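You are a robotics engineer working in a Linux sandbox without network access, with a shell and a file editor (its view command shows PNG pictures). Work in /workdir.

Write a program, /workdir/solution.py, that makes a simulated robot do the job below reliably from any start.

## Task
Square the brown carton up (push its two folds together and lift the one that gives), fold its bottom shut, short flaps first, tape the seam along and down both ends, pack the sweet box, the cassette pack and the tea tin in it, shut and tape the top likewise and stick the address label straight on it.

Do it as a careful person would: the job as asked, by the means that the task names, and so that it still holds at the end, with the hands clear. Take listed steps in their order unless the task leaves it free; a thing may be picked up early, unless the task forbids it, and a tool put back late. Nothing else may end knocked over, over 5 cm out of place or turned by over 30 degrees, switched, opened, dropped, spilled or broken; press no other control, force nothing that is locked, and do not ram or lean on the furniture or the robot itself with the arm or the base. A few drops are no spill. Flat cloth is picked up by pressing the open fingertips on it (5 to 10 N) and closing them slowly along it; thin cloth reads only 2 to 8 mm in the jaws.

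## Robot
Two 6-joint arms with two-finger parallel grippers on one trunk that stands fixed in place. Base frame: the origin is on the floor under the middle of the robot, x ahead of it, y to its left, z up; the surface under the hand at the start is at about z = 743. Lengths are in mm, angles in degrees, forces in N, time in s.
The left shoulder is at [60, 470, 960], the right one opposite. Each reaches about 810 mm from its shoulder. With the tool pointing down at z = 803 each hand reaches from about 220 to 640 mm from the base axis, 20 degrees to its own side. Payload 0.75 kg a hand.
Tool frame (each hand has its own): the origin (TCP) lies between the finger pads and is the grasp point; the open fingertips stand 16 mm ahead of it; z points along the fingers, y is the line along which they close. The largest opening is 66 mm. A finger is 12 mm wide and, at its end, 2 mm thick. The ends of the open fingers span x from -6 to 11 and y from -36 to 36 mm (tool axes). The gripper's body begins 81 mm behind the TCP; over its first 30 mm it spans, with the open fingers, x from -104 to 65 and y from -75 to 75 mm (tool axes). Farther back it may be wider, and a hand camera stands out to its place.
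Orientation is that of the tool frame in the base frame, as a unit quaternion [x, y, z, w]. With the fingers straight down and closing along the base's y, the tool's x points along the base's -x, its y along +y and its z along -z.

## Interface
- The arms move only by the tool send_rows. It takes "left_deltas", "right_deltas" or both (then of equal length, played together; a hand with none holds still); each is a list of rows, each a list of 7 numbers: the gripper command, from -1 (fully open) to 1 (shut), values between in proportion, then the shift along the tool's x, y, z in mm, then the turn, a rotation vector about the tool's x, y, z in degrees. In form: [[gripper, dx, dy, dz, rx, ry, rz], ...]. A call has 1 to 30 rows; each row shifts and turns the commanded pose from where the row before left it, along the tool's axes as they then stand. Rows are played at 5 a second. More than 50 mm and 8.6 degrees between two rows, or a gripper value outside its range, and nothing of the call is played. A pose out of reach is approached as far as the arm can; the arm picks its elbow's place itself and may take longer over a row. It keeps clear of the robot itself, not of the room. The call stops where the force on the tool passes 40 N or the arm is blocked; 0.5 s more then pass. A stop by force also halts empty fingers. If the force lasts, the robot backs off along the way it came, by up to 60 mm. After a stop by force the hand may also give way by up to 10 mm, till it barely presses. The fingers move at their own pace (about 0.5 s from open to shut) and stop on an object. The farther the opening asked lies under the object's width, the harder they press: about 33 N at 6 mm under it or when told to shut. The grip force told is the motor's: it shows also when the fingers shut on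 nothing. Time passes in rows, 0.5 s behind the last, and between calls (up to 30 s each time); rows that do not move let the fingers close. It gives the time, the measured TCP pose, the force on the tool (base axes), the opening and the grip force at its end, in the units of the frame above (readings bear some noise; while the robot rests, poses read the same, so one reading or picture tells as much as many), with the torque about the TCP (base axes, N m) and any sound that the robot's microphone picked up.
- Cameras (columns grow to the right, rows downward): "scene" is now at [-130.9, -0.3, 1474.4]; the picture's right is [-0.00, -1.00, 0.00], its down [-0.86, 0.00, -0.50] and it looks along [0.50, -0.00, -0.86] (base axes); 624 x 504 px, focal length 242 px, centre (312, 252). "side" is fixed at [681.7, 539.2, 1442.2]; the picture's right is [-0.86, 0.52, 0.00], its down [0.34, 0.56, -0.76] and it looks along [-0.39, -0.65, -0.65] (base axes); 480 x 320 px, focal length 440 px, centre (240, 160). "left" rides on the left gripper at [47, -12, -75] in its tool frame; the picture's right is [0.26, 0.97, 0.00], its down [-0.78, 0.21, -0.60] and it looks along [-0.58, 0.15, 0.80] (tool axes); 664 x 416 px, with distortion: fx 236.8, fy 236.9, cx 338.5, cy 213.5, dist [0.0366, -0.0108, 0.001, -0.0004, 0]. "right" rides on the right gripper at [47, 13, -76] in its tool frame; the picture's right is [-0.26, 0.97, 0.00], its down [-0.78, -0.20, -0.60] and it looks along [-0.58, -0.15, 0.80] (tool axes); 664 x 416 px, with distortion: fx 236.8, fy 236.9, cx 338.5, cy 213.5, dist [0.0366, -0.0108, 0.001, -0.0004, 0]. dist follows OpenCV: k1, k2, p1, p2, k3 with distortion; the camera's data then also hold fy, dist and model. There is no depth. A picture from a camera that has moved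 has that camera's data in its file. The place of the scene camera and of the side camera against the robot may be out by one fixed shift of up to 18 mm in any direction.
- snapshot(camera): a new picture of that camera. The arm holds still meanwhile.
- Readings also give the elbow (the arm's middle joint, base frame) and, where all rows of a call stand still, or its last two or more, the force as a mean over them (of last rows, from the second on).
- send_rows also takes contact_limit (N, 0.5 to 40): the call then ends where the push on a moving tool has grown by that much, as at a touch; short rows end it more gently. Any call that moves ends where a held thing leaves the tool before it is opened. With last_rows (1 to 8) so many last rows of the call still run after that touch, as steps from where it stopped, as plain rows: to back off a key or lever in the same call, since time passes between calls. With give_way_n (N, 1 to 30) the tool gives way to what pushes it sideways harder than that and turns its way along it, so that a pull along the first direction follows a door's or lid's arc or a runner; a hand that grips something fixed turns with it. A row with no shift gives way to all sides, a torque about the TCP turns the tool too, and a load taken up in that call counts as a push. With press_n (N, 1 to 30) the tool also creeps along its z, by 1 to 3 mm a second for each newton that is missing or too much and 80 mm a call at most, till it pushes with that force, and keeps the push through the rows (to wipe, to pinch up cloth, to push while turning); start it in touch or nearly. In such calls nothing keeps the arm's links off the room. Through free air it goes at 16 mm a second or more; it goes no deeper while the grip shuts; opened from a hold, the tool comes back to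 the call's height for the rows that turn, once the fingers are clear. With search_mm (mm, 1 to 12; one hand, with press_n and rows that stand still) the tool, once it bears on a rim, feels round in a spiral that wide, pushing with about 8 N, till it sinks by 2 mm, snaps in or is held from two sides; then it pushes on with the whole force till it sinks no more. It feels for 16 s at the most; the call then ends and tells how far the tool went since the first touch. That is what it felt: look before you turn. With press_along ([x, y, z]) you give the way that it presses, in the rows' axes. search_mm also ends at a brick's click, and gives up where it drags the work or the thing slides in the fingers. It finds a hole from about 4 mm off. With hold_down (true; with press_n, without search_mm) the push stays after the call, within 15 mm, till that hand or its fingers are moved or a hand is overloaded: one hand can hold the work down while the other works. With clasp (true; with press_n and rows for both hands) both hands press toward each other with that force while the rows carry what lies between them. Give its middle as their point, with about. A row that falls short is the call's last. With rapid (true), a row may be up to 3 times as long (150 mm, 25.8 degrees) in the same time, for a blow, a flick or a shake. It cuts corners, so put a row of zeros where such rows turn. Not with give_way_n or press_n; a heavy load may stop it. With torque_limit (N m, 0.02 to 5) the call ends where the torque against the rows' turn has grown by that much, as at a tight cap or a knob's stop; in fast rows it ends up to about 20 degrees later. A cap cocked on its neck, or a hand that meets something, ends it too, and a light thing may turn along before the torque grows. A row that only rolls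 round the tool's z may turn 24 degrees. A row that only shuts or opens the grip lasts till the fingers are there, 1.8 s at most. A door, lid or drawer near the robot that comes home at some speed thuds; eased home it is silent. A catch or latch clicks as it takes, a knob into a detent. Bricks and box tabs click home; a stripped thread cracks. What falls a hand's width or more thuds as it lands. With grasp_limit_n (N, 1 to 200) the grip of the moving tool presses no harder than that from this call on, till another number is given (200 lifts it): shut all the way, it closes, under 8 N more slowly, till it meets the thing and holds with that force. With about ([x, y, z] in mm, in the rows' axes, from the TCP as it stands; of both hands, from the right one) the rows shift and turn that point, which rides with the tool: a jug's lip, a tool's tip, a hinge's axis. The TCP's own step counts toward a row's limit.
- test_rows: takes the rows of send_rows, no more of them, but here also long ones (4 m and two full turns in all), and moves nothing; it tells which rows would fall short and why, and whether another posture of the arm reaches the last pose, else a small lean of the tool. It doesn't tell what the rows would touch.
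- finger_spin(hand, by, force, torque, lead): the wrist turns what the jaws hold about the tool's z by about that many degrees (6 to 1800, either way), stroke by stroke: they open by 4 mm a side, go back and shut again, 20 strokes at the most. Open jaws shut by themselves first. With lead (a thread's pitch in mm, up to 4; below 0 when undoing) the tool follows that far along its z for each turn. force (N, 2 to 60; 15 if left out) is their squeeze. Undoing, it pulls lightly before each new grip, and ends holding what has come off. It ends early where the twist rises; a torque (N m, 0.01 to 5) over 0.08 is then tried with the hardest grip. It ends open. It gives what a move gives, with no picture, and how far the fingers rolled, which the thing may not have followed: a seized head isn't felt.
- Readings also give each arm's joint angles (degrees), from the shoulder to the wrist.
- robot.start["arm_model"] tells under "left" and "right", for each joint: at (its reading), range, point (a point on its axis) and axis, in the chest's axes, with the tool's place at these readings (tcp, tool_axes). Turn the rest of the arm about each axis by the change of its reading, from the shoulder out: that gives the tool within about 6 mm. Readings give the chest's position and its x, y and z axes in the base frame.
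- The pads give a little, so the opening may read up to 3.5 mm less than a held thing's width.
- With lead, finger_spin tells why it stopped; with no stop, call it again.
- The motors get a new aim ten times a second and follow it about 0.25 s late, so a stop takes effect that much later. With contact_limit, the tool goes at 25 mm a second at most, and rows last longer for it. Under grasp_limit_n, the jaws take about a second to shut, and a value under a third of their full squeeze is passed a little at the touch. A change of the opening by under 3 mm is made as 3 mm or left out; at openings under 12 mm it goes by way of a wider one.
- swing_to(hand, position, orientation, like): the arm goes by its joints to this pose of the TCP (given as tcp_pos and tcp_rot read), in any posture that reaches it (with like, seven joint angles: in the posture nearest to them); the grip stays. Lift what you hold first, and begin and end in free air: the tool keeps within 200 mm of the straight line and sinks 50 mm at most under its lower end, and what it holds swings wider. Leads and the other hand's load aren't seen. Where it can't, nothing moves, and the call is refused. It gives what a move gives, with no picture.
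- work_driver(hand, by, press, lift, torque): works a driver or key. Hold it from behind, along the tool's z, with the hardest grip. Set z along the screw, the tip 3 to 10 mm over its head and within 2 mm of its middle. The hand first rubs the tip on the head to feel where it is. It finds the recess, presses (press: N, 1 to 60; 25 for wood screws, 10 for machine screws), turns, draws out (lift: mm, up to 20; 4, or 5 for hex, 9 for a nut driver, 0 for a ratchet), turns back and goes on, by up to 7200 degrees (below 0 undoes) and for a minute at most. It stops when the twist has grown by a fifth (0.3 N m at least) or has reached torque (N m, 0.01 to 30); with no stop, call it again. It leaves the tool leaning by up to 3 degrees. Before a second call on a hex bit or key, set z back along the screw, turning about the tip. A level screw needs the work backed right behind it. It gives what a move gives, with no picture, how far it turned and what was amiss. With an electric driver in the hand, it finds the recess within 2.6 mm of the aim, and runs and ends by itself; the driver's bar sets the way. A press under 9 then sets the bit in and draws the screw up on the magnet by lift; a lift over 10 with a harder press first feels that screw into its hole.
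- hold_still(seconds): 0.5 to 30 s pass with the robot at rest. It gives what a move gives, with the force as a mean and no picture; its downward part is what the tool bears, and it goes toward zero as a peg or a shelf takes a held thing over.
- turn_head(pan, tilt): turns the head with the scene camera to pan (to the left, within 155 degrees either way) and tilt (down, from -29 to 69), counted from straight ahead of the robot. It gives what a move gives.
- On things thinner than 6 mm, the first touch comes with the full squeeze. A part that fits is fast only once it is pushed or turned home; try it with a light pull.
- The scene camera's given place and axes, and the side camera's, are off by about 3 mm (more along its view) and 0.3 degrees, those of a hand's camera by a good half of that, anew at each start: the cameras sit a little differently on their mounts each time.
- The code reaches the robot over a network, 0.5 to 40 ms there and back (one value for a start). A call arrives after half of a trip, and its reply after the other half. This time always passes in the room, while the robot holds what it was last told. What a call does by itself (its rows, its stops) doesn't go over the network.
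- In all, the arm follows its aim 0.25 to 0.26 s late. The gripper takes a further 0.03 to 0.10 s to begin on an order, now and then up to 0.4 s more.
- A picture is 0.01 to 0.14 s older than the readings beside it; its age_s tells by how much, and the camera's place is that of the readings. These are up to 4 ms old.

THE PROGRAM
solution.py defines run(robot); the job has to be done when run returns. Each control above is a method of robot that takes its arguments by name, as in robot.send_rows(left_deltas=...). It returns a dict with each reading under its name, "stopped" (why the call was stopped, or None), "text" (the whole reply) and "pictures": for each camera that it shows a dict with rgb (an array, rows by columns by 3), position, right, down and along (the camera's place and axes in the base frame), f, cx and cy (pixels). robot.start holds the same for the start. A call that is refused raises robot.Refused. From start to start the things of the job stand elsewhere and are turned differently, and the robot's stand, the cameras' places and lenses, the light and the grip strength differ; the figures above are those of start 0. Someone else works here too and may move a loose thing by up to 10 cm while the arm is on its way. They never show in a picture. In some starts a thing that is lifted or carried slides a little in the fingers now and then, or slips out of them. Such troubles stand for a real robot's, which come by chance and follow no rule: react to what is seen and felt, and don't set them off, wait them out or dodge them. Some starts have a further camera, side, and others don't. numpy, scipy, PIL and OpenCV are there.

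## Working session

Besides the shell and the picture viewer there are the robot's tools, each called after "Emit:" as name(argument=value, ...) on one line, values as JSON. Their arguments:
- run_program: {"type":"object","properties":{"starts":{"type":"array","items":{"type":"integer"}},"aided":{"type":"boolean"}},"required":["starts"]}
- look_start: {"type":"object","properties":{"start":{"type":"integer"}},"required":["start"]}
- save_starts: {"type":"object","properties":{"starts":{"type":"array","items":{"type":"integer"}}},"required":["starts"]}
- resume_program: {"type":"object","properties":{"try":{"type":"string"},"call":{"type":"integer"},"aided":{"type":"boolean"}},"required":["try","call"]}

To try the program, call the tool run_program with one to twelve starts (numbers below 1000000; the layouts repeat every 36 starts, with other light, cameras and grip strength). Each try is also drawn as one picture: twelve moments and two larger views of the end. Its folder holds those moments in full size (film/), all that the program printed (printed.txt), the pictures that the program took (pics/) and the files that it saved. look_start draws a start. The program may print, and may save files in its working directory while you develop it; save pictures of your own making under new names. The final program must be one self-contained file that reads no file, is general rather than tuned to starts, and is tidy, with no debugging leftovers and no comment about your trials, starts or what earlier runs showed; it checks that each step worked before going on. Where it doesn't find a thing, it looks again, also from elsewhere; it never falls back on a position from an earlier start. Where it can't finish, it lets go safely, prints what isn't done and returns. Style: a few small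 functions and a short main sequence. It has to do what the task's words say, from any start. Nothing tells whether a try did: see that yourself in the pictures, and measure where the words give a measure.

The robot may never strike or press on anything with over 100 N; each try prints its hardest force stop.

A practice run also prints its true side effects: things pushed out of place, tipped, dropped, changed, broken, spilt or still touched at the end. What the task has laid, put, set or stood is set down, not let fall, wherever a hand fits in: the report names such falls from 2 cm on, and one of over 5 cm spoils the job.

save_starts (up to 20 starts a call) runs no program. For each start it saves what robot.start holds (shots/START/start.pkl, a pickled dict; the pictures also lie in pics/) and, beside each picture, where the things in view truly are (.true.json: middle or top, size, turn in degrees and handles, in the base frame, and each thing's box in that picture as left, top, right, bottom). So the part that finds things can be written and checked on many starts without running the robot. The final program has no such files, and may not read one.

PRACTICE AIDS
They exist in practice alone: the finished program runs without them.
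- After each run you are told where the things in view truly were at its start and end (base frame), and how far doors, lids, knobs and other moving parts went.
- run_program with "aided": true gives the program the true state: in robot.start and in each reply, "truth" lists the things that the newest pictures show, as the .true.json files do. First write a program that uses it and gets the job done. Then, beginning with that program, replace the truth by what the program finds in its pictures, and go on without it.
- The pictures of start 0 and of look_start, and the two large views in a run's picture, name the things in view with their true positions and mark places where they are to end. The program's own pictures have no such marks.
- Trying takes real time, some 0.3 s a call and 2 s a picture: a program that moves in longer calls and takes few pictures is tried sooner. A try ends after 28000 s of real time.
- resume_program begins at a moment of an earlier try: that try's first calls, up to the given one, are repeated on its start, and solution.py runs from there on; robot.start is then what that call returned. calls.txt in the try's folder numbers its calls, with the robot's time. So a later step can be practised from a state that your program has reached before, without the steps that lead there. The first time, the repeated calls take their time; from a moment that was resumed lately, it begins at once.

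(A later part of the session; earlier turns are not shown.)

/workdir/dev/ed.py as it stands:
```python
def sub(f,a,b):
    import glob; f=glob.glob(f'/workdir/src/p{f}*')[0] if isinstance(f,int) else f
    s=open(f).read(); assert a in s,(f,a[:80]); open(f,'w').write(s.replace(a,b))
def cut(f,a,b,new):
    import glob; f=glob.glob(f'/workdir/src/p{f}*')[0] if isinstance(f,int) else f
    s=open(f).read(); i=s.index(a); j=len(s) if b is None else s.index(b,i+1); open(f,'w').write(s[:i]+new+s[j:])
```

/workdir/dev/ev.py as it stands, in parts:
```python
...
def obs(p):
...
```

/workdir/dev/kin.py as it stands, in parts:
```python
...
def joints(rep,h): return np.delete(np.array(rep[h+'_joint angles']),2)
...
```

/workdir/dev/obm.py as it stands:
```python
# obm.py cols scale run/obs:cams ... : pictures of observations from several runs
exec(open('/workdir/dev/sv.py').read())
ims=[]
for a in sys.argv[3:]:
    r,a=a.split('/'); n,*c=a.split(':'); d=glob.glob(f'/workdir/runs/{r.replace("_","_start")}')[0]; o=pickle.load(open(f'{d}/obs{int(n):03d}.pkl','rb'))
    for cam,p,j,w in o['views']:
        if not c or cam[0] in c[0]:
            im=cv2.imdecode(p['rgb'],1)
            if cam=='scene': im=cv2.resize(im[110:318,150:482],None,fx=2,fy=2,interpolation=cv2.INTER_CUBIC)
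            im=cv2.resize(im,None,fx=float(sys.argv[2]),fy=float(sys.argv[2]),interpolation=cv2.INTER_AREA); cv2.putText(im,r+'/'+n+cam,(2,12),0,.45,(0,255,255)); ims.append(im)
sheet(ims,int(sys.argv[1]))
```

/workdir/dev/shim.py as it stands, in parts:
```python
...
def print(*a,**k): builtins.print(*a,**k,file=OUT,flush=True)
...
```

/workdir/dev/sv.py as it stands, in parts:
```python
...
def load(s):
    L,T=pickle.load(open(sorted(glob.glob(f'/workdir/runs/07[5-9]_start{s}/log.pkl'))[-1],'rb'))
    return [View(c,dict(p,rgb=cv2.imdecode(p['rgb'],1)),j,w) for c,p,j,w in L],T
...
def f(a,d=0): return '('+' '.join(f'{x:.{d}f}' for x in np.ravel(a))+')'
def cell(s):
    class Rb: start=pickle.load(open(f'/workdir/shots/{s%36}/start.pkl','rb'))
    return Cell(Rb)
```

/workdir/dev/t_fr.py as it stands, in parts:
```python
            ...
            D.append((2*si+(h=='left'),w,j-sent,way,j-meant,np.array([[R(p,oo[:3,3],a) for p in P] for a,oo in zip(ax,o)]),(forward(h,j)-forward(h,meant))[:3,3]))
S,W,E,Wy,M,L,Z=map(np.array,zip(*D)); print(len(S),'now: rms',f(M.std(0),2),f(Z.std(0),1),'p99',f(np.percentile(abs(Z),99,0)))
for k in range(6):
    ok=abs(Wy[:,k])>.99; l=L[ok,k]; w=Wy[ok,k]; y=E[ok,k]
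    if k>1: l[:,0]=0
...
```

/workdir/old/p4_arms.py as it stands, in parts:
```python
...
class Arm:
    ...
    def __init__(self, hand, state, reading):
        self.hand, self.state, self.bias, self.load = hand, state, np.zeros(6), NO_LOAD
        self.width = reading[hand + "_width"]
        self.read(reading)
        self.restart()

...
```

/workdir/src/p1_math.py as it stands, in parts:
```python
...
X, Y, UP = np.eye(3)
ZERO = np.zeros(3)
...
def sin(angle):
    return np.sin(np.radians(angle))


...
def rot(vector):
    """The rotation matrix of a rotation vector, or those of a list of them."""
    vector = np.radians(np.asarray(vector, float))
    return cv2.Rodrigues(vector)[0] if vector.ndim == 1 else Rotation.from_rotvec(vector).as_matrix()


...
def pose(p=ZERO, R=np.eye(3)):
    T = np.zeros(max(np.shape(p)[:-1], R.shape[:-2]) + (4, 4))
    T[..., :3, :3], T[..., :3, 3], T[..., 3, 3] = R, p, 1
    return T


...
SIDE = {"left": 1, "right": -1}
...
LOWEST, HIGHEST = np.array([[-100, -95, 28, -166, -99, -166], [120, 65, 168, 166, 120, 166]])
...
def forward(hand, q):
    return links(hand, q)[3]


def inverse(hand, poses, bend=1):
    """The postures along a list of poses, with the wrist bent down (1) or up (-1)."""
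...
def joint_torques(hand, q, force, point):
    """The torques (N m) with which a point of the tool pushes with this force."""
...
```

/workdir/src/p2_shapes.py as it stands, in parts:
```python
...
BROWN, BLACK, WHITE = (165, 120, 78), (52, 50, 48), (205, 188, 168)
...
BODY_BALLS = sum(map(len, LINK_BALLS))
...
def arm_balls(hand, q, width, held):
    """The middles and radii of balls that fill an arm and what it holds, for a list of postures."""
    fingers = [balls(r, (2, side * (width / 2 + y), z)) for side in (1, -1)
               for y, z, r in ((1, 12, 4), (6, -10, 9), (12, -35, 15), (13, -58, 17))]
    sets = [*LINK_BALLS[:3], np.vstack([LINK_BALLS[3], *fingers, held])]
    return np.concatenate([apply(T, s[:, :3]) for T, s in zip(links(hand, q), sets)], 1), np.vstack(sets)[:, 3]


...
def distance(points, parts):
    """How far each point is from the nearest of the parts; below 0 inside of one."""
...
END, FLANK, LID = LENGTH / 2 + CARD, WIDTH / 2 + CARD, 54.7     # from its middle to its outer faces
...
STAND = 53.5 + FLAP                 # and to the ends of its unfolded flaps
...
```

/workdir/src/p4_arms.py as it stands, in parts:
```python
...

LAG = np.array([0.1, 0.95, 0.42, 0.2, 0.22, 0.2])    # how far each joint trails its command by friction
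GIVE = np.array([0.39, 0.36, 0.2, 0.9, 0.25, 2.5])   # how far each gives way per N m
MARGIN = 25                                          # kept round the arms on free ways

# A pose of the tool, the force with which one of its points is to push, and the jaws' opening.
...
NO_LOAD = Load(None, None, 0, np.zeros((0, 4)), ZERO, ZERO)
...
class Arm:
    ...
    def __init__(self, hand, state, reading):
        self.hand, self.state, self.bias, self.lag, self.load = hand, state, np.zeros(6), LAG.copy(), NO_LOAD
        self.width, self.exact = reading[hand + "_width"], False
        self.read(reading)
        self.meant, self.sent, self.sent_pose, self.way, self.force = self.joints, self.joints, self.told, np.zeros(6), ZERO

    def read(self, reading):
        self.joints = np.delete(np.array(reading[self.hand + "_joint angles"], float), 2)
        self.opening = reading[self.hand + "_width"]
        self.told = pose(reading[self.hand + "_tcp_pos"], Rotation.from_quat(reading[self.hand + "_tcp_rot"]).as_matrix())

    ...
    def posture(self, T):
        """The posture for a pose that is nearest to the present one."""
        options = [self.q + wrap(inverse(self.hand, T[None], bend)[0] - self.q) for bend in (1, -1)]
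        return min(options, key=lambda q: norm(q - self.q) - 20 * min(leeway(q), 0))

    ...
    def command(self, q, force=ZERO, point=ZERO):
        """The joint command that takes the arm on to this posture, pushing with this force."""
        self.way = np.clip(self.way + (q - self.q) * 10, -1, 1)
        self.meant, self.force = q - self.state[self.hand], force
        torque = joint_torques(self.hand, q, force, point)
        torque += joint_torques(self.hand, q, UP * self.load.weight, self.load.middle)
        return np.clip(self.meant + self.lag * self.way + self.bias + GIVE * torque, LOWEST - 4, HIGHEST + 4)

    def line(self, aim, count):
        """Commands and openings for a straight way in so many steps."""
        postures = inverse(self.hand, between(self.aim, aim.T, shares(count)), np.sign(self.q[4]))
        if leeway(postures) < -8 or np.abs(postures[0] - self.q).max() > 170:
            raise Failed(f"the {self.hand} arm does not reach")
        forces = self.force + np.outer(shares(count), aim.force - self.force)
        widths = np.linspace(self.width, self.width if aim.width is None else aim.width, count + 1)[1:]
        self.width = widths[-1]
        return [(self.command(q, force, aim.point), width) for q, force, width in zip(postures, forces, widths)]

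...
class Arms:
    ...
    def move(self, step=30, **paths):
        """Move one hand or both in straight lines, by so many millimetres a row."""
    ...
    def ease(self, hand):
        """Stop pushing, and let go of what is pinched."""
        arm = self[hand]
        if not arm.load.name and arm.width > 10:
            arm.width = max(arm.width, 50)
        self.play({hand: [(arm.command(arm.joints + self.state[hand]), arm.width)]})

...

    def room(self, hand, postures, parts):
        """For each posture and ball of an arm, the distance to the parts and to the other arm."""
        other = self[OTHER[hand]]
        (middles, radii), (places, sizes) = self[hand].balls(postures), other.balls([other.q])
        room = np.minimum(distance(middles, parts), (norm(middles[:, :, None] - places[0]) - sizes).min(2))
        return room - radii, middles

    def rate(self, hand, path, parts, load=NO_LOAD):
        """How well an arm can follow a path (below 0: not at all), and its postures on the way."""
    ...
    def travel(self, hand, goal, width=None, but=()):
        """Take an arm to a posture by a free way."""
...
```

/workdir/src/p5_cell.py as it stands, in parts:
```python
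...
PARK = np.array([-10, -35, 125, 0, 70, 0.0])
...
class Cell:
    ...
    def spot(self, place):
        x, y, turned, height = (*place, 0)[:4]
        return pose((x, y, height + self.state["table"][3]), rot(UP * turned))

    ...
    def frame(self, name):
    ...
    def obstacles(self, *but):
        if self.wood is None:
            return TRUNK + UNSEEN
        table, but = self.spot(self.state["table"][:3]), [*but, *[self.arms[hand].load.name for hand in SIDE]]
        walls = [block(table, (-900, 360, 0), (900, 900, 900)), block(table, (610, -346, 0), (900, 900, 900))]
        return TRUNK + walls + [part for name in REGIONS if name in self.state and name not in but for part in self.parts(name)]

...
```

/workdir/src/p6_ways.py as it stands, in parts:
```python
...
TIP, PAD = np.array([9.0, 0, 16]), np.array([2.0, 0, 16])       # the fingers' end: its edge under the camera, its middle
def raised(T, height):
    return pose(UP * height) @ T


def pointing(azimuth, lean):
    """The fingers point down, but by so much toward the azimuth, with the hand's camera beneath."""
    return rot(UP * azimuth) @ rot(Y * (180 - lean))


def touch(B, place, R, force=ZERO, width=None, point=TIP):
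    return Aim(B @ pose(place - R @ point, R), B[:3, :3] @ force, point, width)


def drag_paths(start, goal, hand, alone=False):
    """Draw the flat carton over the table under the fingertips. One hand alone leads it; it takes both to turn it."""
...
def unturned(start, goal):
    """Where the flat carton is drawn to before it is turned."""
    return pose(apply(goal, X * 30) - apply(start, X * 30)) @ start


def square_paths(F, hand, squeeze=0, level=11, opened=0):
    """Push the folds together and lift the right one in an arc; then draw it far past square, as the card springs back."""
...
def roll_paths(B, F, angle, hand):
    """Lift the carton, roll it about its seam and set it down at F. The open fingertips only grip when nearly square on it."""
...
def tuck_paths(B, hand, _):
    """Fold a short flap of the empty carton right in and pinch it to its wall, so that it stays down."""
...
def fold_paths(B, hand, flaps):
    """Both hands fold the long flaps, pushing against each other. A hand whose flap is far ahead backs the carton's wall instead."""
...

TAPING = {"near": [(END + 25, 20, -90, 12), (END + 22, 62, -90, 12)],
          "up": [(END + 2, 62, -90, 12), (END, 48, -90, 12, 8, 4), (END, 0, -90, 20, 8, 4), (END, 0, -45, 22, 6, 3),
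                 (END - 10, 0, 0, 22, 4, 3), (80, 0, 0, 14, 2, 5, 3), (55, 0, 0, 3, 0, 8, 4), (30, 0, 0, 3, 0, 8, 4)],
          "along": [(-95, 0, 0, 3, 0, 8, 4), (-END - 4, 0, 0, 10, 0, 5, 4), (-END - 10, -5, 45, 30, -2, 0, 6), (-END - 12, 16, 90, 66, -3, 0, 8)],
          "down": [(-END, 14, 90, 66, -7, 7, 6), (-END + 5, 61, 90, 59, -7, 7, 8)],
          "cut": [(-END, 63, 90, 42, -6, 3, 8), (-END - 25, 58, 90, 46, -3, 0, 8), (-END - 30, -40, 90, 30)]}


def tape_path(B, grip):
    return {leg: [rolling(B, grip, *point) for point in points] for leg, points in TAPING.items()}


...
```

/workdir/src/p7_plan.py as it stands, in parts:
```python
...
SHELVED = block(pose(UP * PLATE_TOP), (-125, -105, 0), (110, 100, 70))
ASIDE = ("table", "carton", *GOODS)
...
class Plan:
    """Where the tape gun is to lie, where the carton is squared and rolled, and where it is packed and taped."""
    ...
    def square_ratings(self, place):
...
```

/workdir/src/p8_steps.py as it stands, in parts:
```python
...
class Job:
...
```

```bash
cd /workdir; python3 - <<'E'
s=open('dev/t_fr.py').read()
s=s.replace("ok=abs(Wy[:,k])>.99;","ok=(abs(Wy[:,k])>.99)&(abs(M).max(1)<2.6);").replace("print(len(S),","print((abs(M).max(1)>=2.6).sum(),f(M[abs(M).max(1)<2.6].std(0),2),len(S),")
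open('dev/t_fr.py','w').write(s)
E
OMP_NUM_THREADS=1 timeout 200 python3 dev/t_fr.py; python3 - <<'E'
exec(open('/workdir/dev/sv.py').read())
L=pickle.load(open('/workdir/runs/094_start5/joints.pkl','rb'))
for h,n,st,w,F,sent,j,meant,way,le in L:
    if le and h=='right' and 100<n<330: print(n,st,w,f(j),f(j-sent,1),f(way))
E
```

```text
9 (0.24 0.59 0.39 0.38 0.34 0.45) 1049 now: rms (0.44 0.66 0.42 0.58 0.34 0.59) (1.9 1.5 4.8) p99 (6 5 17)
1 (0.00 0.00 0.00 0.00 -0.16 0.00) rms (0.22 0.22 0.21) per start (0.00 0.17) (0.00 1.41)
2 (-1.56 -1.71 -0.76 -0.33 -0.70 -0.41) rms (0.36 0.33 0.32) per start (0.92 0.87) (1.22 1.23)
3 (0.00 -1.07 0.07 -0.19 -0.46 -0.16) rms (0.34 0.34 0.32) per start (0.46 0.75) (2.07 1.19)
4 (0.00 -0.00 -2.02 -0.42 -0.15 -0.57) rms (0.32 0.31 0.31) per start (-0.41 0.72) (1.77 1.33)
5 (0.00 -0.00 -1.53 -0.25 -0.21 -0.25) rms (0.28 0.28 0.27) per start (-0.40 0.70) (2.42 1.32)
6 (0.00 0.00 0.00 -0.00 -0.19 -0.00) rms (0.40 0.40 0.39) per start (-0.00 0.33) (0.00 1.72)
105 6 0 (38 41 80 11 60 -88) (-0.2 0.3 0.8 -0.5 0.2 0.4) (1 1 -1 1 -1 -1)
108 6 0 (38 44 80 12 56 -89) (-0.2 0.2 -0.0 -0.3 0.4 -0.1) (1 1 1 1 -1 -1)
116 6 0 (-9 -34 125 0 70 4) (0.7 1.2 -0.4 -0.1 0.1 0.1) (-1 -1 1 -1 1 1)
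120 6 0 (33 33 93 13 55 -95) (-0.2 0.4 0.6 -0.0 0.2 0.2) (1 1 -1 1 -1 -1)
124 6 0 (34 37 93 13 51 -95) (-0.0 0.6 -0.7 -0.5 0.5 0.4) (1 1 1 1 -1 -1)
132 7 0 (9 18 122 26 43 -12) (0.2 2.2 -0.4 -0.1 -0.0 -0.6) (-1 -1 1 1 1 1)
137 7 0 (9 23 122 30 36 -15) (0.2 0.1 -0.5 -0.7 0.6 1.0) (1 1 1 1 -1 -1)
156 8 0 (-2 45 114 -98 -83 8) (0.1 0.2 0.5 -0.3 0.0 -0.1) (-0 1 -1 1 1 -1)
172 9 0 (28 -3 114 -3 43 34) (-0.2 1.8 0.7 0.1 0.0 -0.3) (1 -1 -1 1 1 -1)
188 10 0 (23 3 127 44 45 -4) (0.0 0.1 -0.1 0.1 -0.0 -0.3) (-1 1 1 1 -1 -1)
200 11 0 (24 -9 137 85 42 -110) (0.2 0.3 -0.5 -0.4 -0.4 0.3) (1 1 1 1 -1 -1)
218 11 0 (-21 18 131 -94 -32 -129) (0.2 0.3 -0.3 0.2 0.2 0.1) (-1 1 1 -1 -1 -1)
229 11 5 (33 9 81 -12 51 5) (-0.1 2.9 1.6 -0.1 -0.1 0.3) (1 -1 -1 1 1 1)
234 11 5 (34 10 86 -15 46 8) (-0.1 0.7 0.1 0.3 0.7 0.2) (1 1 1 -1 -1 1)
245 11 5 (-20 19 130 -92 -33 -131) (0.1 0.7 -0.0 0.2 0.5 -0.7) (-1 1 1 -1 -1 -1)
258 11 0 (21 48 38 14 100 -111) (-0.1 1.2 -0.6 -0.5 0.3 -0.1) (1 1 -1 1 1 1)
266 12 0 (18 41 66 27 91 -31) (0.3 3.0 -0.8 -0.6 0.5 -0.1) (-1 -1 1 1 -1 1)
283 13 0 (3 37 125 -91 -81 -143) (0.4 0.3 0.5 0.5 0.5 -0.1) (-1 1 -1 -1 -1 -1)
304 14 0 (23 12 133 58 35 -22) (-0.4 -0.3 -0.3 -0.8 0.5 0.6) (1 1 1 1 -1 -1)
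316 15 0 (31 24 80 29 87 -108) (-0.5 2.5 0.1 -0.5 -0.1 -0.3) (1 -1 1 1 -1 -1)
328 16 0 (103 27 76 0 76 106) (-0.3 0.7 0.7 0.2 -0.0 -0.3) (1 1 -1 -1 -1 1)
```

```bash
cd /workdir; cat > /tmp/t10.py <<'E'
exec(open('/workdir/dev/sv.py').read())
from scipy.optimize import least_squares
D=[]
for si,d in enumerate(sorted(glob.glob('/workdir/runs/09[34]*/joints.pkl'))):
    for h,n,st,w,F,sent,j,meant,way,le in pickle.load(open(d,'rb')):
        if le and F==0 and abs(j-meant).max()<2.6 and st>0:
            D.append((2*si+(h=='left'),w,j-sent,way,joint_torques(h,j,UP,ZERO),joint_torques(h,j,UP,-200*UP),joint_torques(h,j,UP*w,np.array([55,0,55.])*(w>1)),np.sin(np.radians(j[1]+11)),j-meant))
S,W,E,Wy,T0,T1,TL,El,M=map(np.array,zip(*D))
def model(p,el=1):
    g=GIVE*(p[0]*T0+p[1]*T1+TL); g[:,1]-=el*p[2]*El
    return -g-Wy*(p[4:10]+p[3]*abs(g))
for el in(1,0):
    s=least_squares(lambda p:(model(p,el)-E).ravel(),np.array([3,4,.4,.4,*LAG]),loss='soft_l1',f_scale=.3); r=E-model(s.x,el); print(f(s.x,2),f(r.std(0),2),f(r.mean(0),2))
    for k in(0,.15,.3,.6):
        b=np.zeros((99,6)); out=[]
        for i in range(len(S)): e=r[i]-b[S[i]]; out.append(e); b[S[i]]+=k*e
        out=np.array(out); z=(out*T0).sum(1)*17.45; print('  ',k,f(np.sqrt((out**2).mean(0)),2),'z',f([z.std(),np.percentile(abs(z),99)],1))
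z=(M*T0).sum(1)*17.45; print('now',z.std(),np.percentile(abs(z),99))
E
OMP_NUM_THREADS=1 timeout 200 python3 /tmp/t10.py
```

```text
(3.16 2.65 0.63 0.24 0.17 0.80 0.41 0.14 0.23 0.19) (0.23 0.37 0.36 0.33 0.29 0.40) (-0.00 0.04 -0.08 0.02 0.06 -0.04)
   0 (0.23 0.37 0.37 0.33 0.29 0.41) z (2.3 8.2)
   0.15 (0.22 0.36 0.34 0.31 0.28 0.39) z (2.2 7.5)
   0.3 (0.22 0.37 0.35 0.32 0.28 0.40) z (2.3 8.0)
   0.6 (0.23 0.39 0.37 0.35 0.30 0.44) z (2.5 8.6)
(2.41 5.16 -13.39 0.42 0.17 0.47 0.34 0.14 0.22 0.19) (0.23 0.39 0.36 0.33 0.29 0.41) (-0.00 0.02 -0.16 0.01 0.07 -0.04)
   0 (0.23 0.39 0.39 0.33 0.30 0.41) z (2.5 8.4)
   0.15 (0.22 0.38 0.35 0.31 0.28 0.39) z (2.4 7.9)
   0.3 (0.22 0.39 0.36 0.32 0.29 0.41) z (2.6 8.2)
   0.6 (0.23 0.41 0.38 0.35 0.30 0.44) z (2.8 9.9)
now 4.3508924272034495 15.557326658172848
```

```bash
cd /workdir; cat > /tmp/e.py <<'E'
exec(open('/workdir/dev/ed.py').read())
sub(4,'''LAG = np.array([0.1, 0.95, 0.42, 0.2, 0.22, 0.2])    # how far each joint trails its command by friction
GIVE = np.array([0.39, 0.36, 0.2, 0.9, 0.25, 2.5])   # how far each gives way per N m
MARGIN = 25                                          # kept round the arms on free ways
''','''LAG = np.array([0.15, 0.47, 0.34, 0.14, 0.22, 0.19])    # how far each joint trails its command by friction, when unloaded
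GIVE = np.array([0.39, 0.36, 0.2, 0.9, 0.25, 2.5])      # how far each gives way per N m
OWN_WEIGHT = 7.6 * UP, -136 * UP                        # what the arm has to lift of itself, and where in the tool frame
MARGIN = 25                                             # kept round the arms on free ways
''')
sub(4,'''self.hand, self.state, self.bias, self.lag, self.load = hand, state, np.zeros(6), LAG.copy(), NO_LOAD''','''self.hand, self.state, self.bias, self.load = hand, state, np.zeros(6), NO_LOAD''')
cut(4,'''        torque = joint_torques(self.hand, q, force, point)''','''
    def line(''','''        sag = GIVE * (joint_torques(self.hand, q, *OWN_WEIGHT) + joint_torques(self.hand, q, UP * self.load.weight, self.load.middle))
        push, lag = GIVE * joint_torques(self.hand, q, force, point), (LAG + 0.42 * np.abs(sag)) * self.way
        return np.clip(self.meant + sag + push + lag + self.bias, LOWEST - 4, HIGHEST + 4)
''')
cut(4,'''            arm = self[hand]
            short = np.clip''','''
    def room(''','''            self[hand].bias += 0.2 * np.clip(self[hand].meant - self[hand].joints, -1.5, 1.5)
''')
cut(6,'TAPING = {','''

def tape_path''','''TAPING = {"near": [(END + 25, 20, -90, 12), (END + 22, 62, -90, 12)],
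          "up": [(END + 2, 62, -90, 12), (END, 48, -90, 12, 8, 4), (END, 0, -90, 20, 8, 4), (END, 0, -45, 22, 6, 3),
                 (END - 10, 0, 0, 22, 4, 3), (80, 0, 0, 14, 2, 5), (55, 0, 0, 3, 0, 8), (30, 0, 0, 3, 0, 8)],
          "along": [(-95, 0, 0, 3, 0, 8), (-END - 4, 0, 0, 10, 0, 5), (-END - 10, -5, 45, 30, -2), (-END - 14, 19, 90, 66, -3, 0, -4)],
          "down": [(-END, 17, 90, 66, -3, 4, -4), (-END + 2, 19, 90, 66, -4, 7, -4), (-END + 3, 61, 90, 61, -4, 7, -4)],
          "cut": [(-END, 63, 90, 42, -5, 3), (-END - 25, 58, 90, 46, -3), (-END - 30, -40, 90, 30)]}
''')
E
python3 /tmp/e.py; OMP_NUM_THREADS=1 timeout 100 python3 dev/obm.py 3 0.62 094_12/17 094_12/18 094_12/19 094_12/20
```

```text
(no output)
```

View /workdir/v/a.png

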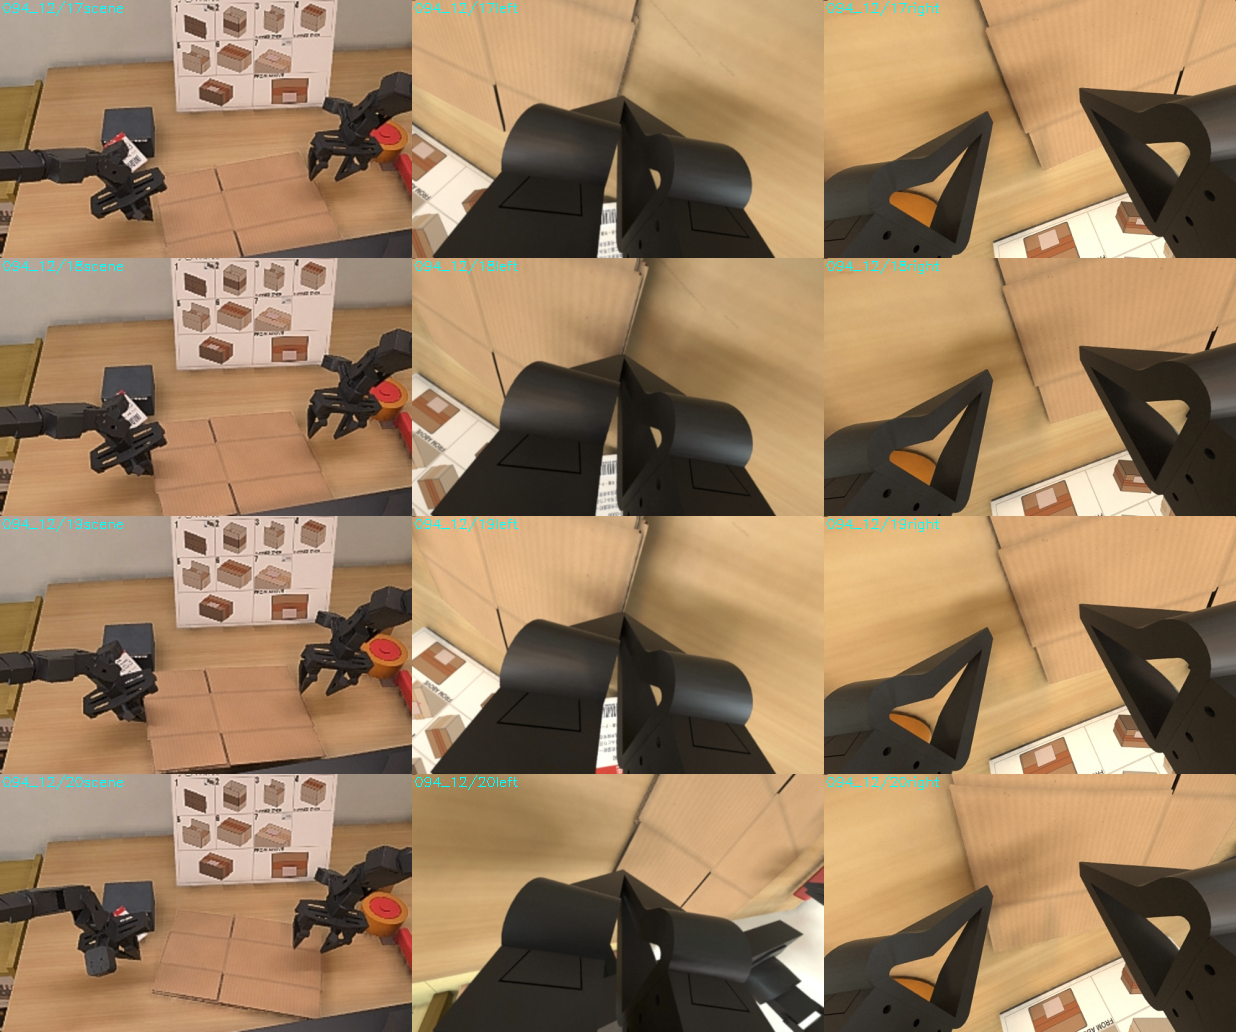

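```bash
cd /workdir; cat > dev/ol.py <<'E'
# ol.py 094_12 a b : list observations
exec(open('/workdir/dev/ev.py').read())
for k in range(int(sys.argv[2]),int(sys.argv[3])+1):
    o,C,V=obs(f'{sys.argv[1]}/{k}'); n=o['name']; A=o.get('after',o['before'])['state']
    print(k,f's{o["step"]}@{o["call"]}',o['kind'][:4],n[:5],*(['exp',f(C.state[n][:3]),'got',f(A[n][:3]),'true',f(o['true'].get(n,ZERO)[:3])] if o['kind']=='locate' else []),*[h[0]+f(forward(h,V[0].joints[h]+A[h])[:3,3]-UP*A['table'][3]) for h in SIDE if h in [v.camera for v in V]])
E
export OMP_NUM_THREADS=1; timeout 100 python3 dev/ol.py 094_12 8 20; timeout 100 python3 dev/ol.py 094_21 11 19; timeout 100 python3 dev/ol.py 094_15 11 17;  timeout 100 python3 dev/obm.py 4 0.46 094_12/5 094_12/8 094_12/9:s 094_21/11:s 094_21/12:s 094_21/17:s
```

```text
8 s3@90 loca sweet exp (455 33 91) got (454 32 91) true (455 33 91) r(452 33 96)
9 s3@96 held sweet r(-52 2 194)
10 s3@101 loca sweet exp (-50 0 0) got (-51 1 -0) true (-50 -3 0) r(-56 -1 193)
11 s5@106 loca tape  exp (367 -588 -7) got (368 -588 -6) true (369 -587 -6) r(310 -595 86)
12 s5@114 loca tape  exp (417 -588 -7) got (417 -590 -6) true (418 -588 -6) l(300 512 322) r(365 -600 90)
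13 s6@118 loca carto exp (490 -235 -97) got (488 -236 -97) true (492 -234 -96) r(443 -257 78)
14 s6@125 loca carto exp (334 -130 -97) got (343 -135 -96) true (345 -132 -96) l(300 512 322) r(287 -158 66)
15 s6@132 loca carto exp (343 -135 -96) got (345 -129 -96) true (345 -132 -96) l(354 -44 68) r(334 -230 73)
16 s6@139 loca carto exp (330 -130 -90) got (327 -128 -88) true (331 -124 -88) l(320 -30 51) r(335 -224 68)
17 s7@145 loca carto exp (327 -128 -88) got (327 -127 -88) true (331 -124 -88) l(322 10 57) r(338 -381 81)
18 s7@155 loca carto exp (327 -127 -88) got (348 -111 -90) true (331 -108 -87) l(324 8 67) r(338 -378 82)
19 s7@160 loca carto exp (348 -111 -90) got (377 -103 -97) true (352 -98 -89) l(349 20 74) r(347 -362 84)
20 s7@168 loca carto exp (377 -103 -97) got (426 -139 -112) true (428 -142 -112) l(396 28 81) r(353 -349 86)
11 s6@110 loca carto exp (585 -252 -84) got (579 -250 -84) true (586 -251 -83) r(547 -270 77)
12 s6@118 loca carto exp (356 -80 -84) got (356 -80 -84) true (360 -112 -105) l(-45 -0 229) r(307 -102 59)
13 s6@129 seek carto r(301 -512 320)
14 s6@132 loca carto exp (361 -114 -105) got (362 -114 -105) true (360 -112 -105) r(361 -85 71)
15 s6@139 loca carto exp (367 -81 -105) got (358 -107 -109) true (358 -103 -109) l(303 514 322) r(366 -53 57)
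16 s6@146 loca carto exp (358 -107 -109) got (359 -101 -109) true (358 -103 -109) l(386 -21 66) r(331 -199 79)
17 s6@153 loca carto exp (355 -80 -82) got (369 -96 -97) true (354 -105 -108) l(335 11 62) r(373 -170 64)
18 s6@160 loca carto exp (369 -96 -97) got (354 -101 -106) true (354 -105 -108) l(382 -10 74) r(358 -192 77)
19 s6@166 loca carto exp (354 -101 -106) got (356 -100 -107) true (354 -105 -108) l(381 -13 67) r(328 -190 74)
11 s6@108 loca carto exp (372 -320 -101) got (375 -319 -101) true (369 -318 -101) r(349 -301 74)
12 s6@115 loca carto exp (336 -131 -101) got (344 -132 -98) true (342 -130 -98) l(-50 1 224) r(314 -114 56)
13 s6@123 loca carto exp (344 -132 -98) got (343 -127 -98) true (342 -130 -98) l(361 -38 66) r(331 -227 73)
14 s6@130 loca carto exp (330 -130 -90) got (348 -125 -89) true (331 -128 -90) l(323 -32 53) r(333 -225 66)
15 s6@136 loca carto exp (348 -125 -89) got (349 -124 -90) true (331 -128 -90) l(344 -36 66) r(350 -220 74)
16 s6@143 loca carto exp (330 -130 -90) got (325 -129 -92) true (317 -131 -92) l(331 -35 48) r(324 -226 66)
17 s7@149 loca carto exp (325 -129 -92) got (322 -134 -92) true (317 -131 -92) l(331 4 61) r(315 -379 80)
```

View /workdir/v/a.png

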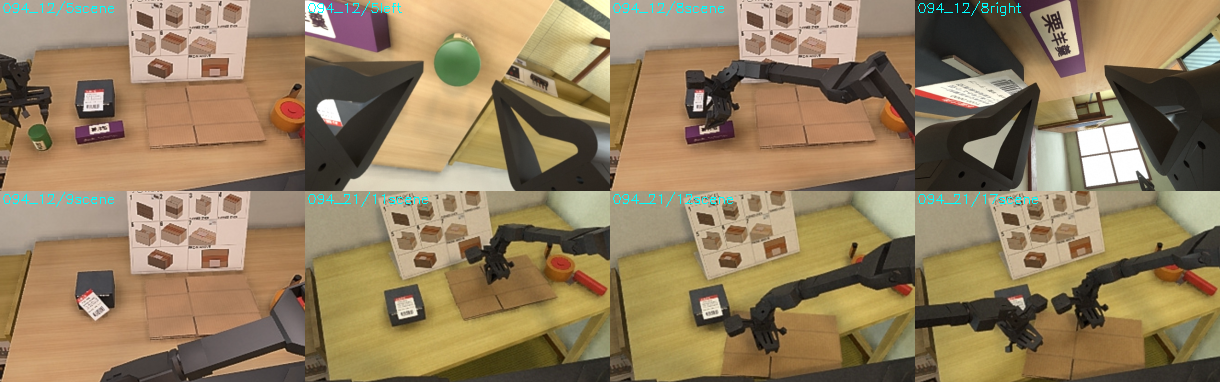

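```bash
cd /workdir; cat /tmp/t7.py; cat > /tmp/t11.py <<'E'
exec(open('/workdir/dev/sv.py').read())
for s in range(36):
    S=pickle.load(open(f'/workdir/dev/st/L{s}.pkl','rb'))
    if S['feeder'][1]<90 and S['feeder'][0]<610: print(s,*[n[:4]+f(S[n][:3]) for n in('feeder','table','leaflet','tape gun')])
E
OMP_NUM_THREADS=1 python3 /tmp/t11.py
```

```text
exec(open('/workdir/dev/sv.py').read())
for s in map(int,sys.argv[1:]):
    C=cell(s); S=pickle.load(open(f'/workdir/dev/st/L{s}.pkl','rb')); C.state.update(S); C.wood=BROWN; P=Plan(C); C.state['tape gun'][:3]=P.gun
    print(s,f(S['feeder'][:3]),'T',f(P.tape),f(list(P.tape_ratings(P.tape))),'S',f(P.square),f(list(P.square_ratings(P.square))),flush=True)
0 feed(562 -3 -82) tabl(495 -263 -101) leaf(665 -411 -97) tape(341 -601 -13)
3 feed(562 -26 -77) tabl(569 -331 -89) leaf(783 -363 -94) tape(493 -612 11)
4 feed(586 -34 -89) tabl(568 -332 -89) leaf(768 -371 -89) tape(448 -672 11)
9 feed(523 -17 -96) tabl(514 -393 -98) leaf(631 -397 -105) tape(287 -727 -6)
FileNotFoundError [Errno 2] No such file or directory: '/workdir/dev/st/L10.pkl' [('/tmp/t11.py', 3)]
```

```bash
cd /workdir; grep -n "OWN_WEIGHT" src/p4_arms.py | cut -c1-80; grep -n '"down"' src/p6_ways.py | cut -c1-80; sed -i 's/for s in range(36):/for s in range(11,36):/' /tmp/t11.py; OMP_NUM_THREADS=1 timeout 60 python3 /tmp/t11.py
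```

```text
5:OWN_WEIGHT = 7.6 * UP, -136 * UP                        # what the arm has to 
59:        sag = GIVE * (joint_torques(self.hand, q, *OWN_WEIGHT) + joint_torque
195:          "down": [(-END, 17, 90, 66, -3, 4, -4), (-END + 2, 19, 90, 66, -4,
12 feed(581 34 -96) tabl(555 -275 -92) leaf(745 -317 -97) tape(370 -583 -7)
13 feed(604 58 -102) tabl(509 -279 -103) leaf(722 -353 -107) tape(372 -541 4)
15 feed(572 -109 -101) tabl(498 -396 -101) leaf(684 -475 -101) tape(309 -705 -1)
21 feed(517 35 -83) tabl(665 -215 -78) leaf(832 -141 -75) tape(590 -603 27)
28 feed(597 70 -96) tabl(562 -215 -94) leaf(727 -288 -96) tape(375 -537 5)
29 feed(594 80 -116) tabl(530 -270 -90) leaf(733 -293 -91) tape(406 -622 5)
31 feed(603 -67 -97) tabl(543 -357 -97) leaf(736 -426 -97) tape(377 -679 3)
34 feed(598 -16 -92) tabl(572 -277 -86) leaf(776 -339 -85) tape(478 -585 14)
```

```bash
cd /workdir; cat >> dev/ev.py <<'E'
def why(C,hand,paths,parts,load=NO_LOAD,top=4):
    out=[]
    for i,path in enumerate(paths):
        k,Q=C.arms.rate(hand,path,parts,load); aims=[a for l in path.values() for a in l]; m,r=arm_balls(hand,Q,max(a.width or 0 for a in aims),load.balls); D=distance(m,parts)-r-5
        L=np.minimum(Q-LOWEST,HIGHEST-Q); c={f'q{L.min(0).argmin()+1}@{L.min(1).argmin()}/{len(Q)}':L.min(),f'ball{D.min(0).argmin()}{f(m.reshape(-1,3)[D.argmin()])}':D.min()/2,'low':(m[...,2]-r)[:,:BODY_BALLS].min()-C.state['table'][3],'swing':(90-abs(np.diff(Q[:,3],prepend=Q[0,3])).max())/5,'q5~0':abs(Q[:,4]).min()-5}
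        out.append((k,f'#{i}:'+' '.join(f'{n}={v:.0f}' for n,v in c.items() if v<6)))
    return ' | '.join(s for k,s in sorted(out,reverse=True)[:top])
def layout(s):
    C=cell(s); S=pickle.load(open(f'/workdir/dev/st/L{s}.pkl','rb')); C.state.update(S); C.wood=BROWN; return C
E
cat > /tmp/t12.py <<'E'
exec(open('/workdir/dev/ev.py').read())
p=sorted(glob.glob('runs/094_start9/obs*'))[-1]; o,C,V=obs(p); C.state.update(o['after']['state'])
print(why(C,'left',fold_paths(C.frame('carton'),'left',C.state['flaps']),C.obstacles('table','carton'),top=6))
for s in(9,21,3,15):
    C=layout(s); C.state['tape gun'][1]-=200; P=Plan.__new__(Plan); P.cell=C; print('L',s)
    for pl in[(330,-130,-90),(330,-180,-90),(355,-180,-82),(330,-205,-82),(330,-205,-70)]:
        F=C.spot(pl); R=list(P.square_ratings(np.array(pl,float))); parts=[SHELVED]+C.obstacles(*ASIDE); print(' ',pl,f(R))
        for n,k,ps in zip(('tuck','flip','stand','square','drag'),R[2:],(tuck_paths(raised(F,STAND),'left',0),roll_paths(raised(F,STAND),F,-180,'left'),roll_paths(F@pose((20,0,FLANK),rot(X*90)),F,-90,'left'),square_paths(F,'left'),drag_paths(unturned(C.spot(C.state['carton']),F),F,'left'))):
            if k<2 and s in(9,21): print('     ',n,why(C,'left',ps,parts,top=1))
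E
OMP_NUM_THREADS=1 timeout 200 python3 /tmp/t12.py
```

```text
#1:q3@8/12=-8 | #0:q3@8/12=-8 | #3:q3@8/12=-17 | #2:q3@8/12=-17 | #5:q3@6/12=-21 | #4:q3@6/12=-21
L 9
  (330, -130, -90) (-14 5 12 11 11 2 12 12 9 11 12 12 12)
      square #0:ball29(436 24 830)=3
  (330, -180, -90) (-11 4 12 10 9 -2 6 12 5 11 12 12 12)
      square #2:low=-1
  (355, -180, -82) (-15 1 12 11 10 -1 4 12 1 11 12 12 12)
      square #0:ball31(437 0 823)=-0
  (330, -205, -82) (-6 13 12 12 12 6 -1 12 0 11 12 12 12)
      drag #4:q2@4/8=-1
  (330, -205, -70) (-7 1 12 -4 2 -3 1 12 -7 11 12 12 12)
      flip #1:q6@0/44=6 ball24(167 20 829)=-4
      stand #2:ball6(221 129 857)=2
      square #2:q4@12/31=2 ball42(178 -6 819)=-1 low=-1 q5~0=5
      drag #3:q2@3/8=1
L 21
  (330, -130, -90) (-42 -33 12 11 8 -0 11 12 8 11 12 12 12)
      square #1:q4@12/31=1
  (330, -180, -90) (-47 -39 12 9 7 -2 4 12 6 11 12 12 12)
      square #2:ball31(423 8 804)=4 low=-1
  (355, -180, -82) (-18 -11 12 11 9 -2 2 12 2 11 12 12 12)
      square #2:ball31(421 19 804)=4 low=-1 swing=5 q5~0=0
      drag #4:q2@3/8=2
  (330, -205, -82) (-33 -26 12 8 12 6 -3 12 1 11 12 12 12)
      drag #4:q2@3/8=-3
  (330, -205, -70) (-31 -23 12 -6 -0 -6 -3 12 -6 11 12 12 12)
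      flip #3:ball30(168 46 780)=-6
      stand #4:ball6(222 105 839)=-0
      square #2:q4@12/31=3 ball42(172 12 824)=-5 low=-1 q5~0=6
      drag #4:q2@4/8=-3
L 3
  (330, -130, -90) (-5 -4 12 11 11 6 12 12 8 11 12 12 12)
  (330, -180, -90) (-2 3 12 11 11 6 5 12 6 11 12 12 12)
  (355, -180, -82) (-6 -1 12 12 11 6 3 12 2 11 12 12 12)
  (330, -205, -82) (-6 6 12 11 12 6 -2 12 0 11 12 12 12)
  (330, -205, -70) (-10 5 12 -6 0 -4 -2 12 -6 11 12 12 12)
L 15
  (330, -130, -90) (0 4 12 11 11 6 9 12 8 11 12 12 12)
  (330, -180, -90) (-1 7 12 11 11 6 0 12 6 11 12 12 12)
  (355, -180, -82) (-6 2 12 12 11 6 -6 12 2 11 12 12 12)
  (330, -205, -82) (-6 7 12 8 12 6 -18 12 1 11 12 12 12)
  (330, -205, -70) (-14 5 12 -6 -0 -6 -19 12 -6 11 12 12 12)
```

```bash
cd /workdir; cat > /tmp/x.py <<'E'

def _run(R):
    global J
    J=Job(R); A=J.arms; t=R.T['label feeder']; F=pose(np.array(t['centre'])-UP*37,rot(UP*t['yaw'])); print(t)
    A.travel('right',PARK); A.travel('left',PARK)
    aims=[touch(F,(x,5,z),pointing(0,0),width=66,point=PAD) for x,z in((90,150),(90,30),(60,30),(25,30),(45,30),(45,150))]
    A.travel('left',A['left'].posture(aims[0].T))
    for a in aims[1:]:
        A.move(6,left=[a]); R.snapshot(camera='scene'); print(R.last['left_wrist_force'],f((A['left'].tool-A['left'].aim)[:3,3]),*[(R.T[n]['centre'],R.T[n]['yaw']) for n in('label feeder','address label')])
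E
./mk X=/tmp/x.py DOG=400
```

```text
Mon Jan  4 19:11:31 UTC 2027
```

Emit:
run_program(starts=[21], aided=true)

```text
start 21: the program ran to its end; ended at 19 s after 11 calls; force stops 0; side effects: pc label is still touched; picture: runs/097_start21/film.png
truly, at the start (base frame, mm): brown carton middle [586.0, -251.0, 733.0], turned -83.0 degrees; sweet box middle [389.0, -47.0, 749.0], turned 100.0 degrees; brown carton inside top [540.0, -257.0, 810.0], turned -83.0 degrees; cassette pack middle [341.0, 137.0, 766.0], turned -122.0 degrees; tea tin middle [634.0, 230.0, 766.0], turned 72.0 degrees; address label middle [480.0, 30.0, 806.0], turned -83.0 degrees; label feeder middle [517.0, 35.0, 769.0], turned -83.0 degrees; brown carton left bottom flap middle [495.0, -227.0, 739.0], turned to 0.0 degrees (shut 90.0, open 0.0); brown carton front bottom flap middle [496.0, -262.0, 733.0], turned to 0.0 degrees (shut 90.0, open 0.0); brown carton back bottom flap middle [513.0, -411.0, 742.0], turned to 0.0 degrees (shut 90.0, open 0.0); brown carton left wall middle [582.0, -217.0, 739.0], turned to 2.0 degrees (shut 90.0, open 0.0); brown carton back wall middle [604.0, -400.0, 742.0], turned to 178.0 degrees (shut 90.0, open 0.0)
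truly, at the end (base frame, mm): brown carton middle [586.0, -251.0, 733.0], turned -83.0 degrees; sweet box middle [389.0, -47.0, 749.0], turned 100.0 degrees; brown carton inside top [540.0, -257.0, 810.0], turned -83.0 degrees; cassette pack middle [341.0, 137.0, 766.0], turned -122.0 degrees; tea tin middle [634.0, 230.0, 766.0], turned 72.0 degrees; address label middle [480.0, 30.0, 806.0], turned -83.0 degrees; label feeder middle [517.0, 35.0, 769.0], turned -83.0 degrees; brown carton left bottom flap middle [495.0, -227.0, 739.0], turned to 0.0 degrees (shut 90.0, open 0.0); brown carton left wall middle [582.0, -217.0, 739.0], turned to 2.0 degrees (shut 90.0, open 0.0); brown carton front bottom flap middle [496.0, -262.0, 733.0], turned to 0.0 degrees (shut 90.0, open 0.0); brown carton left top flap middle [669.0, -207.0, 739.0], turned to 0.0 degrees (shut 90.0, open 0.0); brown carton back bottom flap middle [513.0, -411.0, 742.0], turned to 0.0 degrees (shut 90.0, open 0.0); brown carton right bottom flap middle [521.0, -445.0, 736.0], turned to -0.0 degrees (shut 90.0, open 0.0); brown carton front top flap middle [677.0, -241.0, 733.0], turned to 0.0 degrees (shut 90.0, open 0.0); red tape gun middle [591.0, -603.0, 760.0], turned 28.0 degrees; brown carton leaflet middle [833.0, -139.0, 864.0], turned -74.0 degrees
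truly, parts that move: brown carton left bottom flap turns from 90 (shut) to 0 (open) degrees: 0 at the start, 0 to 0 on the way, 0 at the end; brown carton front bottom flap turns from 90 (shut) to 0 (open) degrees: 0 at the start, 0 to 0 on the way, 0 at the end; brown carton back bottom flap turns from 90 (shut) to 0 (open) degrees: 0 at the start, 0 to 0 on the way, 0 at the end; brown carton left wall turns from 90 (shut) to 0 (open) degrees: 2 at the start, 2 to 2 on the way, 2 at the end; brown carton back wall turns from 90 (shut) to 0 (open) degrees: 178 at the start, 178 to 178 on the way, 178 at the end; brown carton left top flap turns from 90 (shut) to 0 (open) degrees: 0 at the start, 0 to 0 on the way, 0 at the end; brown carton front top flap turns from 90 (shut) to 0 (open) degrees: 0 at the start, 0 to 0 on the way, 0 at the end; brown carton right bottom flap turns from 90 (shut) to 0 (open) degrees: -0 at the start, -0 to -0 on the way, -0 at the end
```

```bash
cd /workdir; ./outs
```

```text
== 097_start21
{'name': 'label feeder', 'centre': [517.0, 35.0, 769.0], 'size': [120.0, 118.0, 75.0], 'yaw': -83.0, 'tilt': 0, 'foot_top_z': [731.0, 806.0], 'n': 0}
FAILED the left arm does not reach ['_run', 'move', 'line']
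cpu 0 t 19.2
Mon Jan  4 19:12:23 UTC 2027
```

```bash
cd /workdir; sed -i "s/pointing(0,0)/pointing(180,30)/; s/A.travel('left',A\['left'\].posture/A.travel('right',A['right'].posture/; s/left=\[a\]/right=[a]/; s/left_wrist/right_wrist/; s/A\['left'\].tool-A\['left'\].aim/A['right'].tool-A['right'].aim/" /tmp/x.py; ./mk X=/tmp/x.py DOG=400
```

```text
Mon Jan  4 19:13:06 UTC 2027
```

Emit:
run_program(starts=[21], aided=true)

```text
start 21: the program ran to its end; ended at 22 s after 14 calls; force stops 0; side effects: pc label feed is still touched; picture: runs/098_start21/film.png
truly, at the start (base frame, mm): brown carton middle [586.0, -251.0, 733.0], turned -83.0 degrees; sweet box middle [389.0, -47.0, 749.0], turned 100.0 degrees; brown carton inside top [540.0, -257.0, 810.0], turned -83.0 degrees; cassette pack middle [341.0, 137.0, 766.0], turned -122.0 degrees; tea tin middle [634.0, 230.0, 766.0], turned 72.0 degrees; address label middle [480.0, 30.0, 806.0], turned -83.0 degrees; label feeder middle [517.0, 35.0, 769.0], turned -83.0 degrees; brown carton left bottom flap middle [495.0, -227.0, 739.0], turned to 0.0 degrees (shut 90.0, open 0.0); brown carton front bottom flap middle [496.0, -262.0, 733.0], turned to 0.0 degrees (shut 90.0, open 0.0); brown carton back bottom flap middle [513.0, -411.0, 742.0], turned to 0.0 degrees (shut 90.0, open 0.0); brown carton left wall middle [582.0, -217.0, 739.0], turned to 2.0 degrees (shut 90.0, open 0.0); brown carton back wall middle [604.0, -400.0, 742.0], turned to 178.0 degrees (shut 90.0, open 0.0)
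truly, at the end (base frame, mm): sweet box middle [389.0, -47.0, 749.0], turned 100.0 degrees; cassette pack middle [341.0, 137.0, 766.0], turned -122.0 degrees; tea tin middle [634.0, 230.0, 766.0], turned 72.0 degrees; address label middle [480.0, 30.0, 806.0], turned -83.0 degrees; label feeder middle [517.0, 35.0, 769.0], turned -83.0 degrees; brown carton left wall middle [582.0, -217.0, 739.0], turned to 2.0 degrees (shut 90.0, open 0.0); brown carton left bottom flap middle [495.0, -227.0, 739.0], turned to 0.0 degrees (shut 90.0, open 0.0); brown carton left top flap middle [669.0, -207.0, 739.0], turned to 0.0 degrees (shut 90.0, open 0.0); brown carton front bottom flap middle [496.0, -262.0, 733.0], turned to 0.0 degrees (shut 90.0, open 0.0); brown carton front top flap middle [677.0, -241.0, 733.0], turned to 0.0 degrees (shut 90.0, open 0.0); brown carton leaflet middle [833.0, -139.0, 864.0], turned -74.0 degrees; brown carton back wall middle [604.0, -400.0, 742.0], turned to 178.0 degrees (shut 90.0, open 0.0); brown carton back bottom flap middle [513.0, -411.0, 742.0], turned to 0.0 degrees (shut 90.0, open 0.0); brown carton back top flap middle [694.0, -390.0, 742.0], turned to 0.0 degrees (shut 90.0, open 0.0)
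truly, parts that move: brown carton left bottom flap turns from 90 (shut) to 0 (open) degrees: 0 at the start, 0 to 0 on the way, 0 at the end; brown carton front bottom flap turns from 90 (shut) to 0 (open) degrees: 0 at the start, 0 to 0 on the way, 0 at the end; brown carton back bottom flap turns from 90 (shut) to 0 (open) degrees: 0 at the start, 0 to 0 on the way, 0 at the end; brown carton left wall turns from 90 (shut) to 0 (open) degrees: 2 at the start, 2 to 2 on the way, 2 at the end; brown carton back wall turns from 90 (shut) to 0 (open) degrees: 178 at the start, 178 to 178 on the way, 178 at the end; brown carton left top flap turns from 90 (shut) to 0 (open) degrees: 0 at the start, 0 to 0 on the way, 0 at the end; brown carton front top flap turns from 90 (shut) to 0 (open) degrees: 0 at the start, 0 to 0 on the way, 0 at the end; brown carton back top flap turns from 90 (shut) to 0 (open) degrees: 0 at the start, 0 to 0 on the way, 0 at the end
```

```bash
cd /workdir; ./outs
```

```text
== 098_start21
{'name': 'label feeder', 'centre': [517.0, 35.0, 769.0], 'size': [120.0, 118.0, 75.0], 'yaw': -83.0, 'tilt': 0, 'foot_top_z': [731.0, 806.0], 'n': 0}
[-7.9, -6.0, 2.2] (-5 1 -4) ([517.0, 35.0, 769.0], -83.0) ([480.0, 30.0, 806.0], -83.0)
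[-1.8, -5.9, 1.2] (3 -3 -2) ([517.0, 35.0, 769.0], -83.0) ([480.0, 30.0, 806.0], -83.0)
FAILED the right arm does not reach ['_run', 'move', 'line']
cpu 0 t 22.4
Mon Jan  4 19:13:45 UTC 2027
```

```bash
cd /workdir; sed -i "s/pointing(180,30)/pointing(150,38)/" /tmp/x.py; python3 - <<'E'
exec(open('/workdir/dev/sv.py').read())
F=pose((572,-109,732),rot(UP*-101)); print(inverse('right',np.array([touch(F,(x,5,z),pointing(150,38),point=PAD).T for x,z in((90,150),(90,30),(25,30))])).round())
E
./mk X=/tmp/x.py DOG=400
```

```text
[[ 23.  26.  93.  34.  30. -51.]
 [ 23.  40.  96.  61.  18. -82.]
 [ 29.  46.  84.  42.  18. -57.]]
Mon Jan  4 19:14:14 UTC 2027
```

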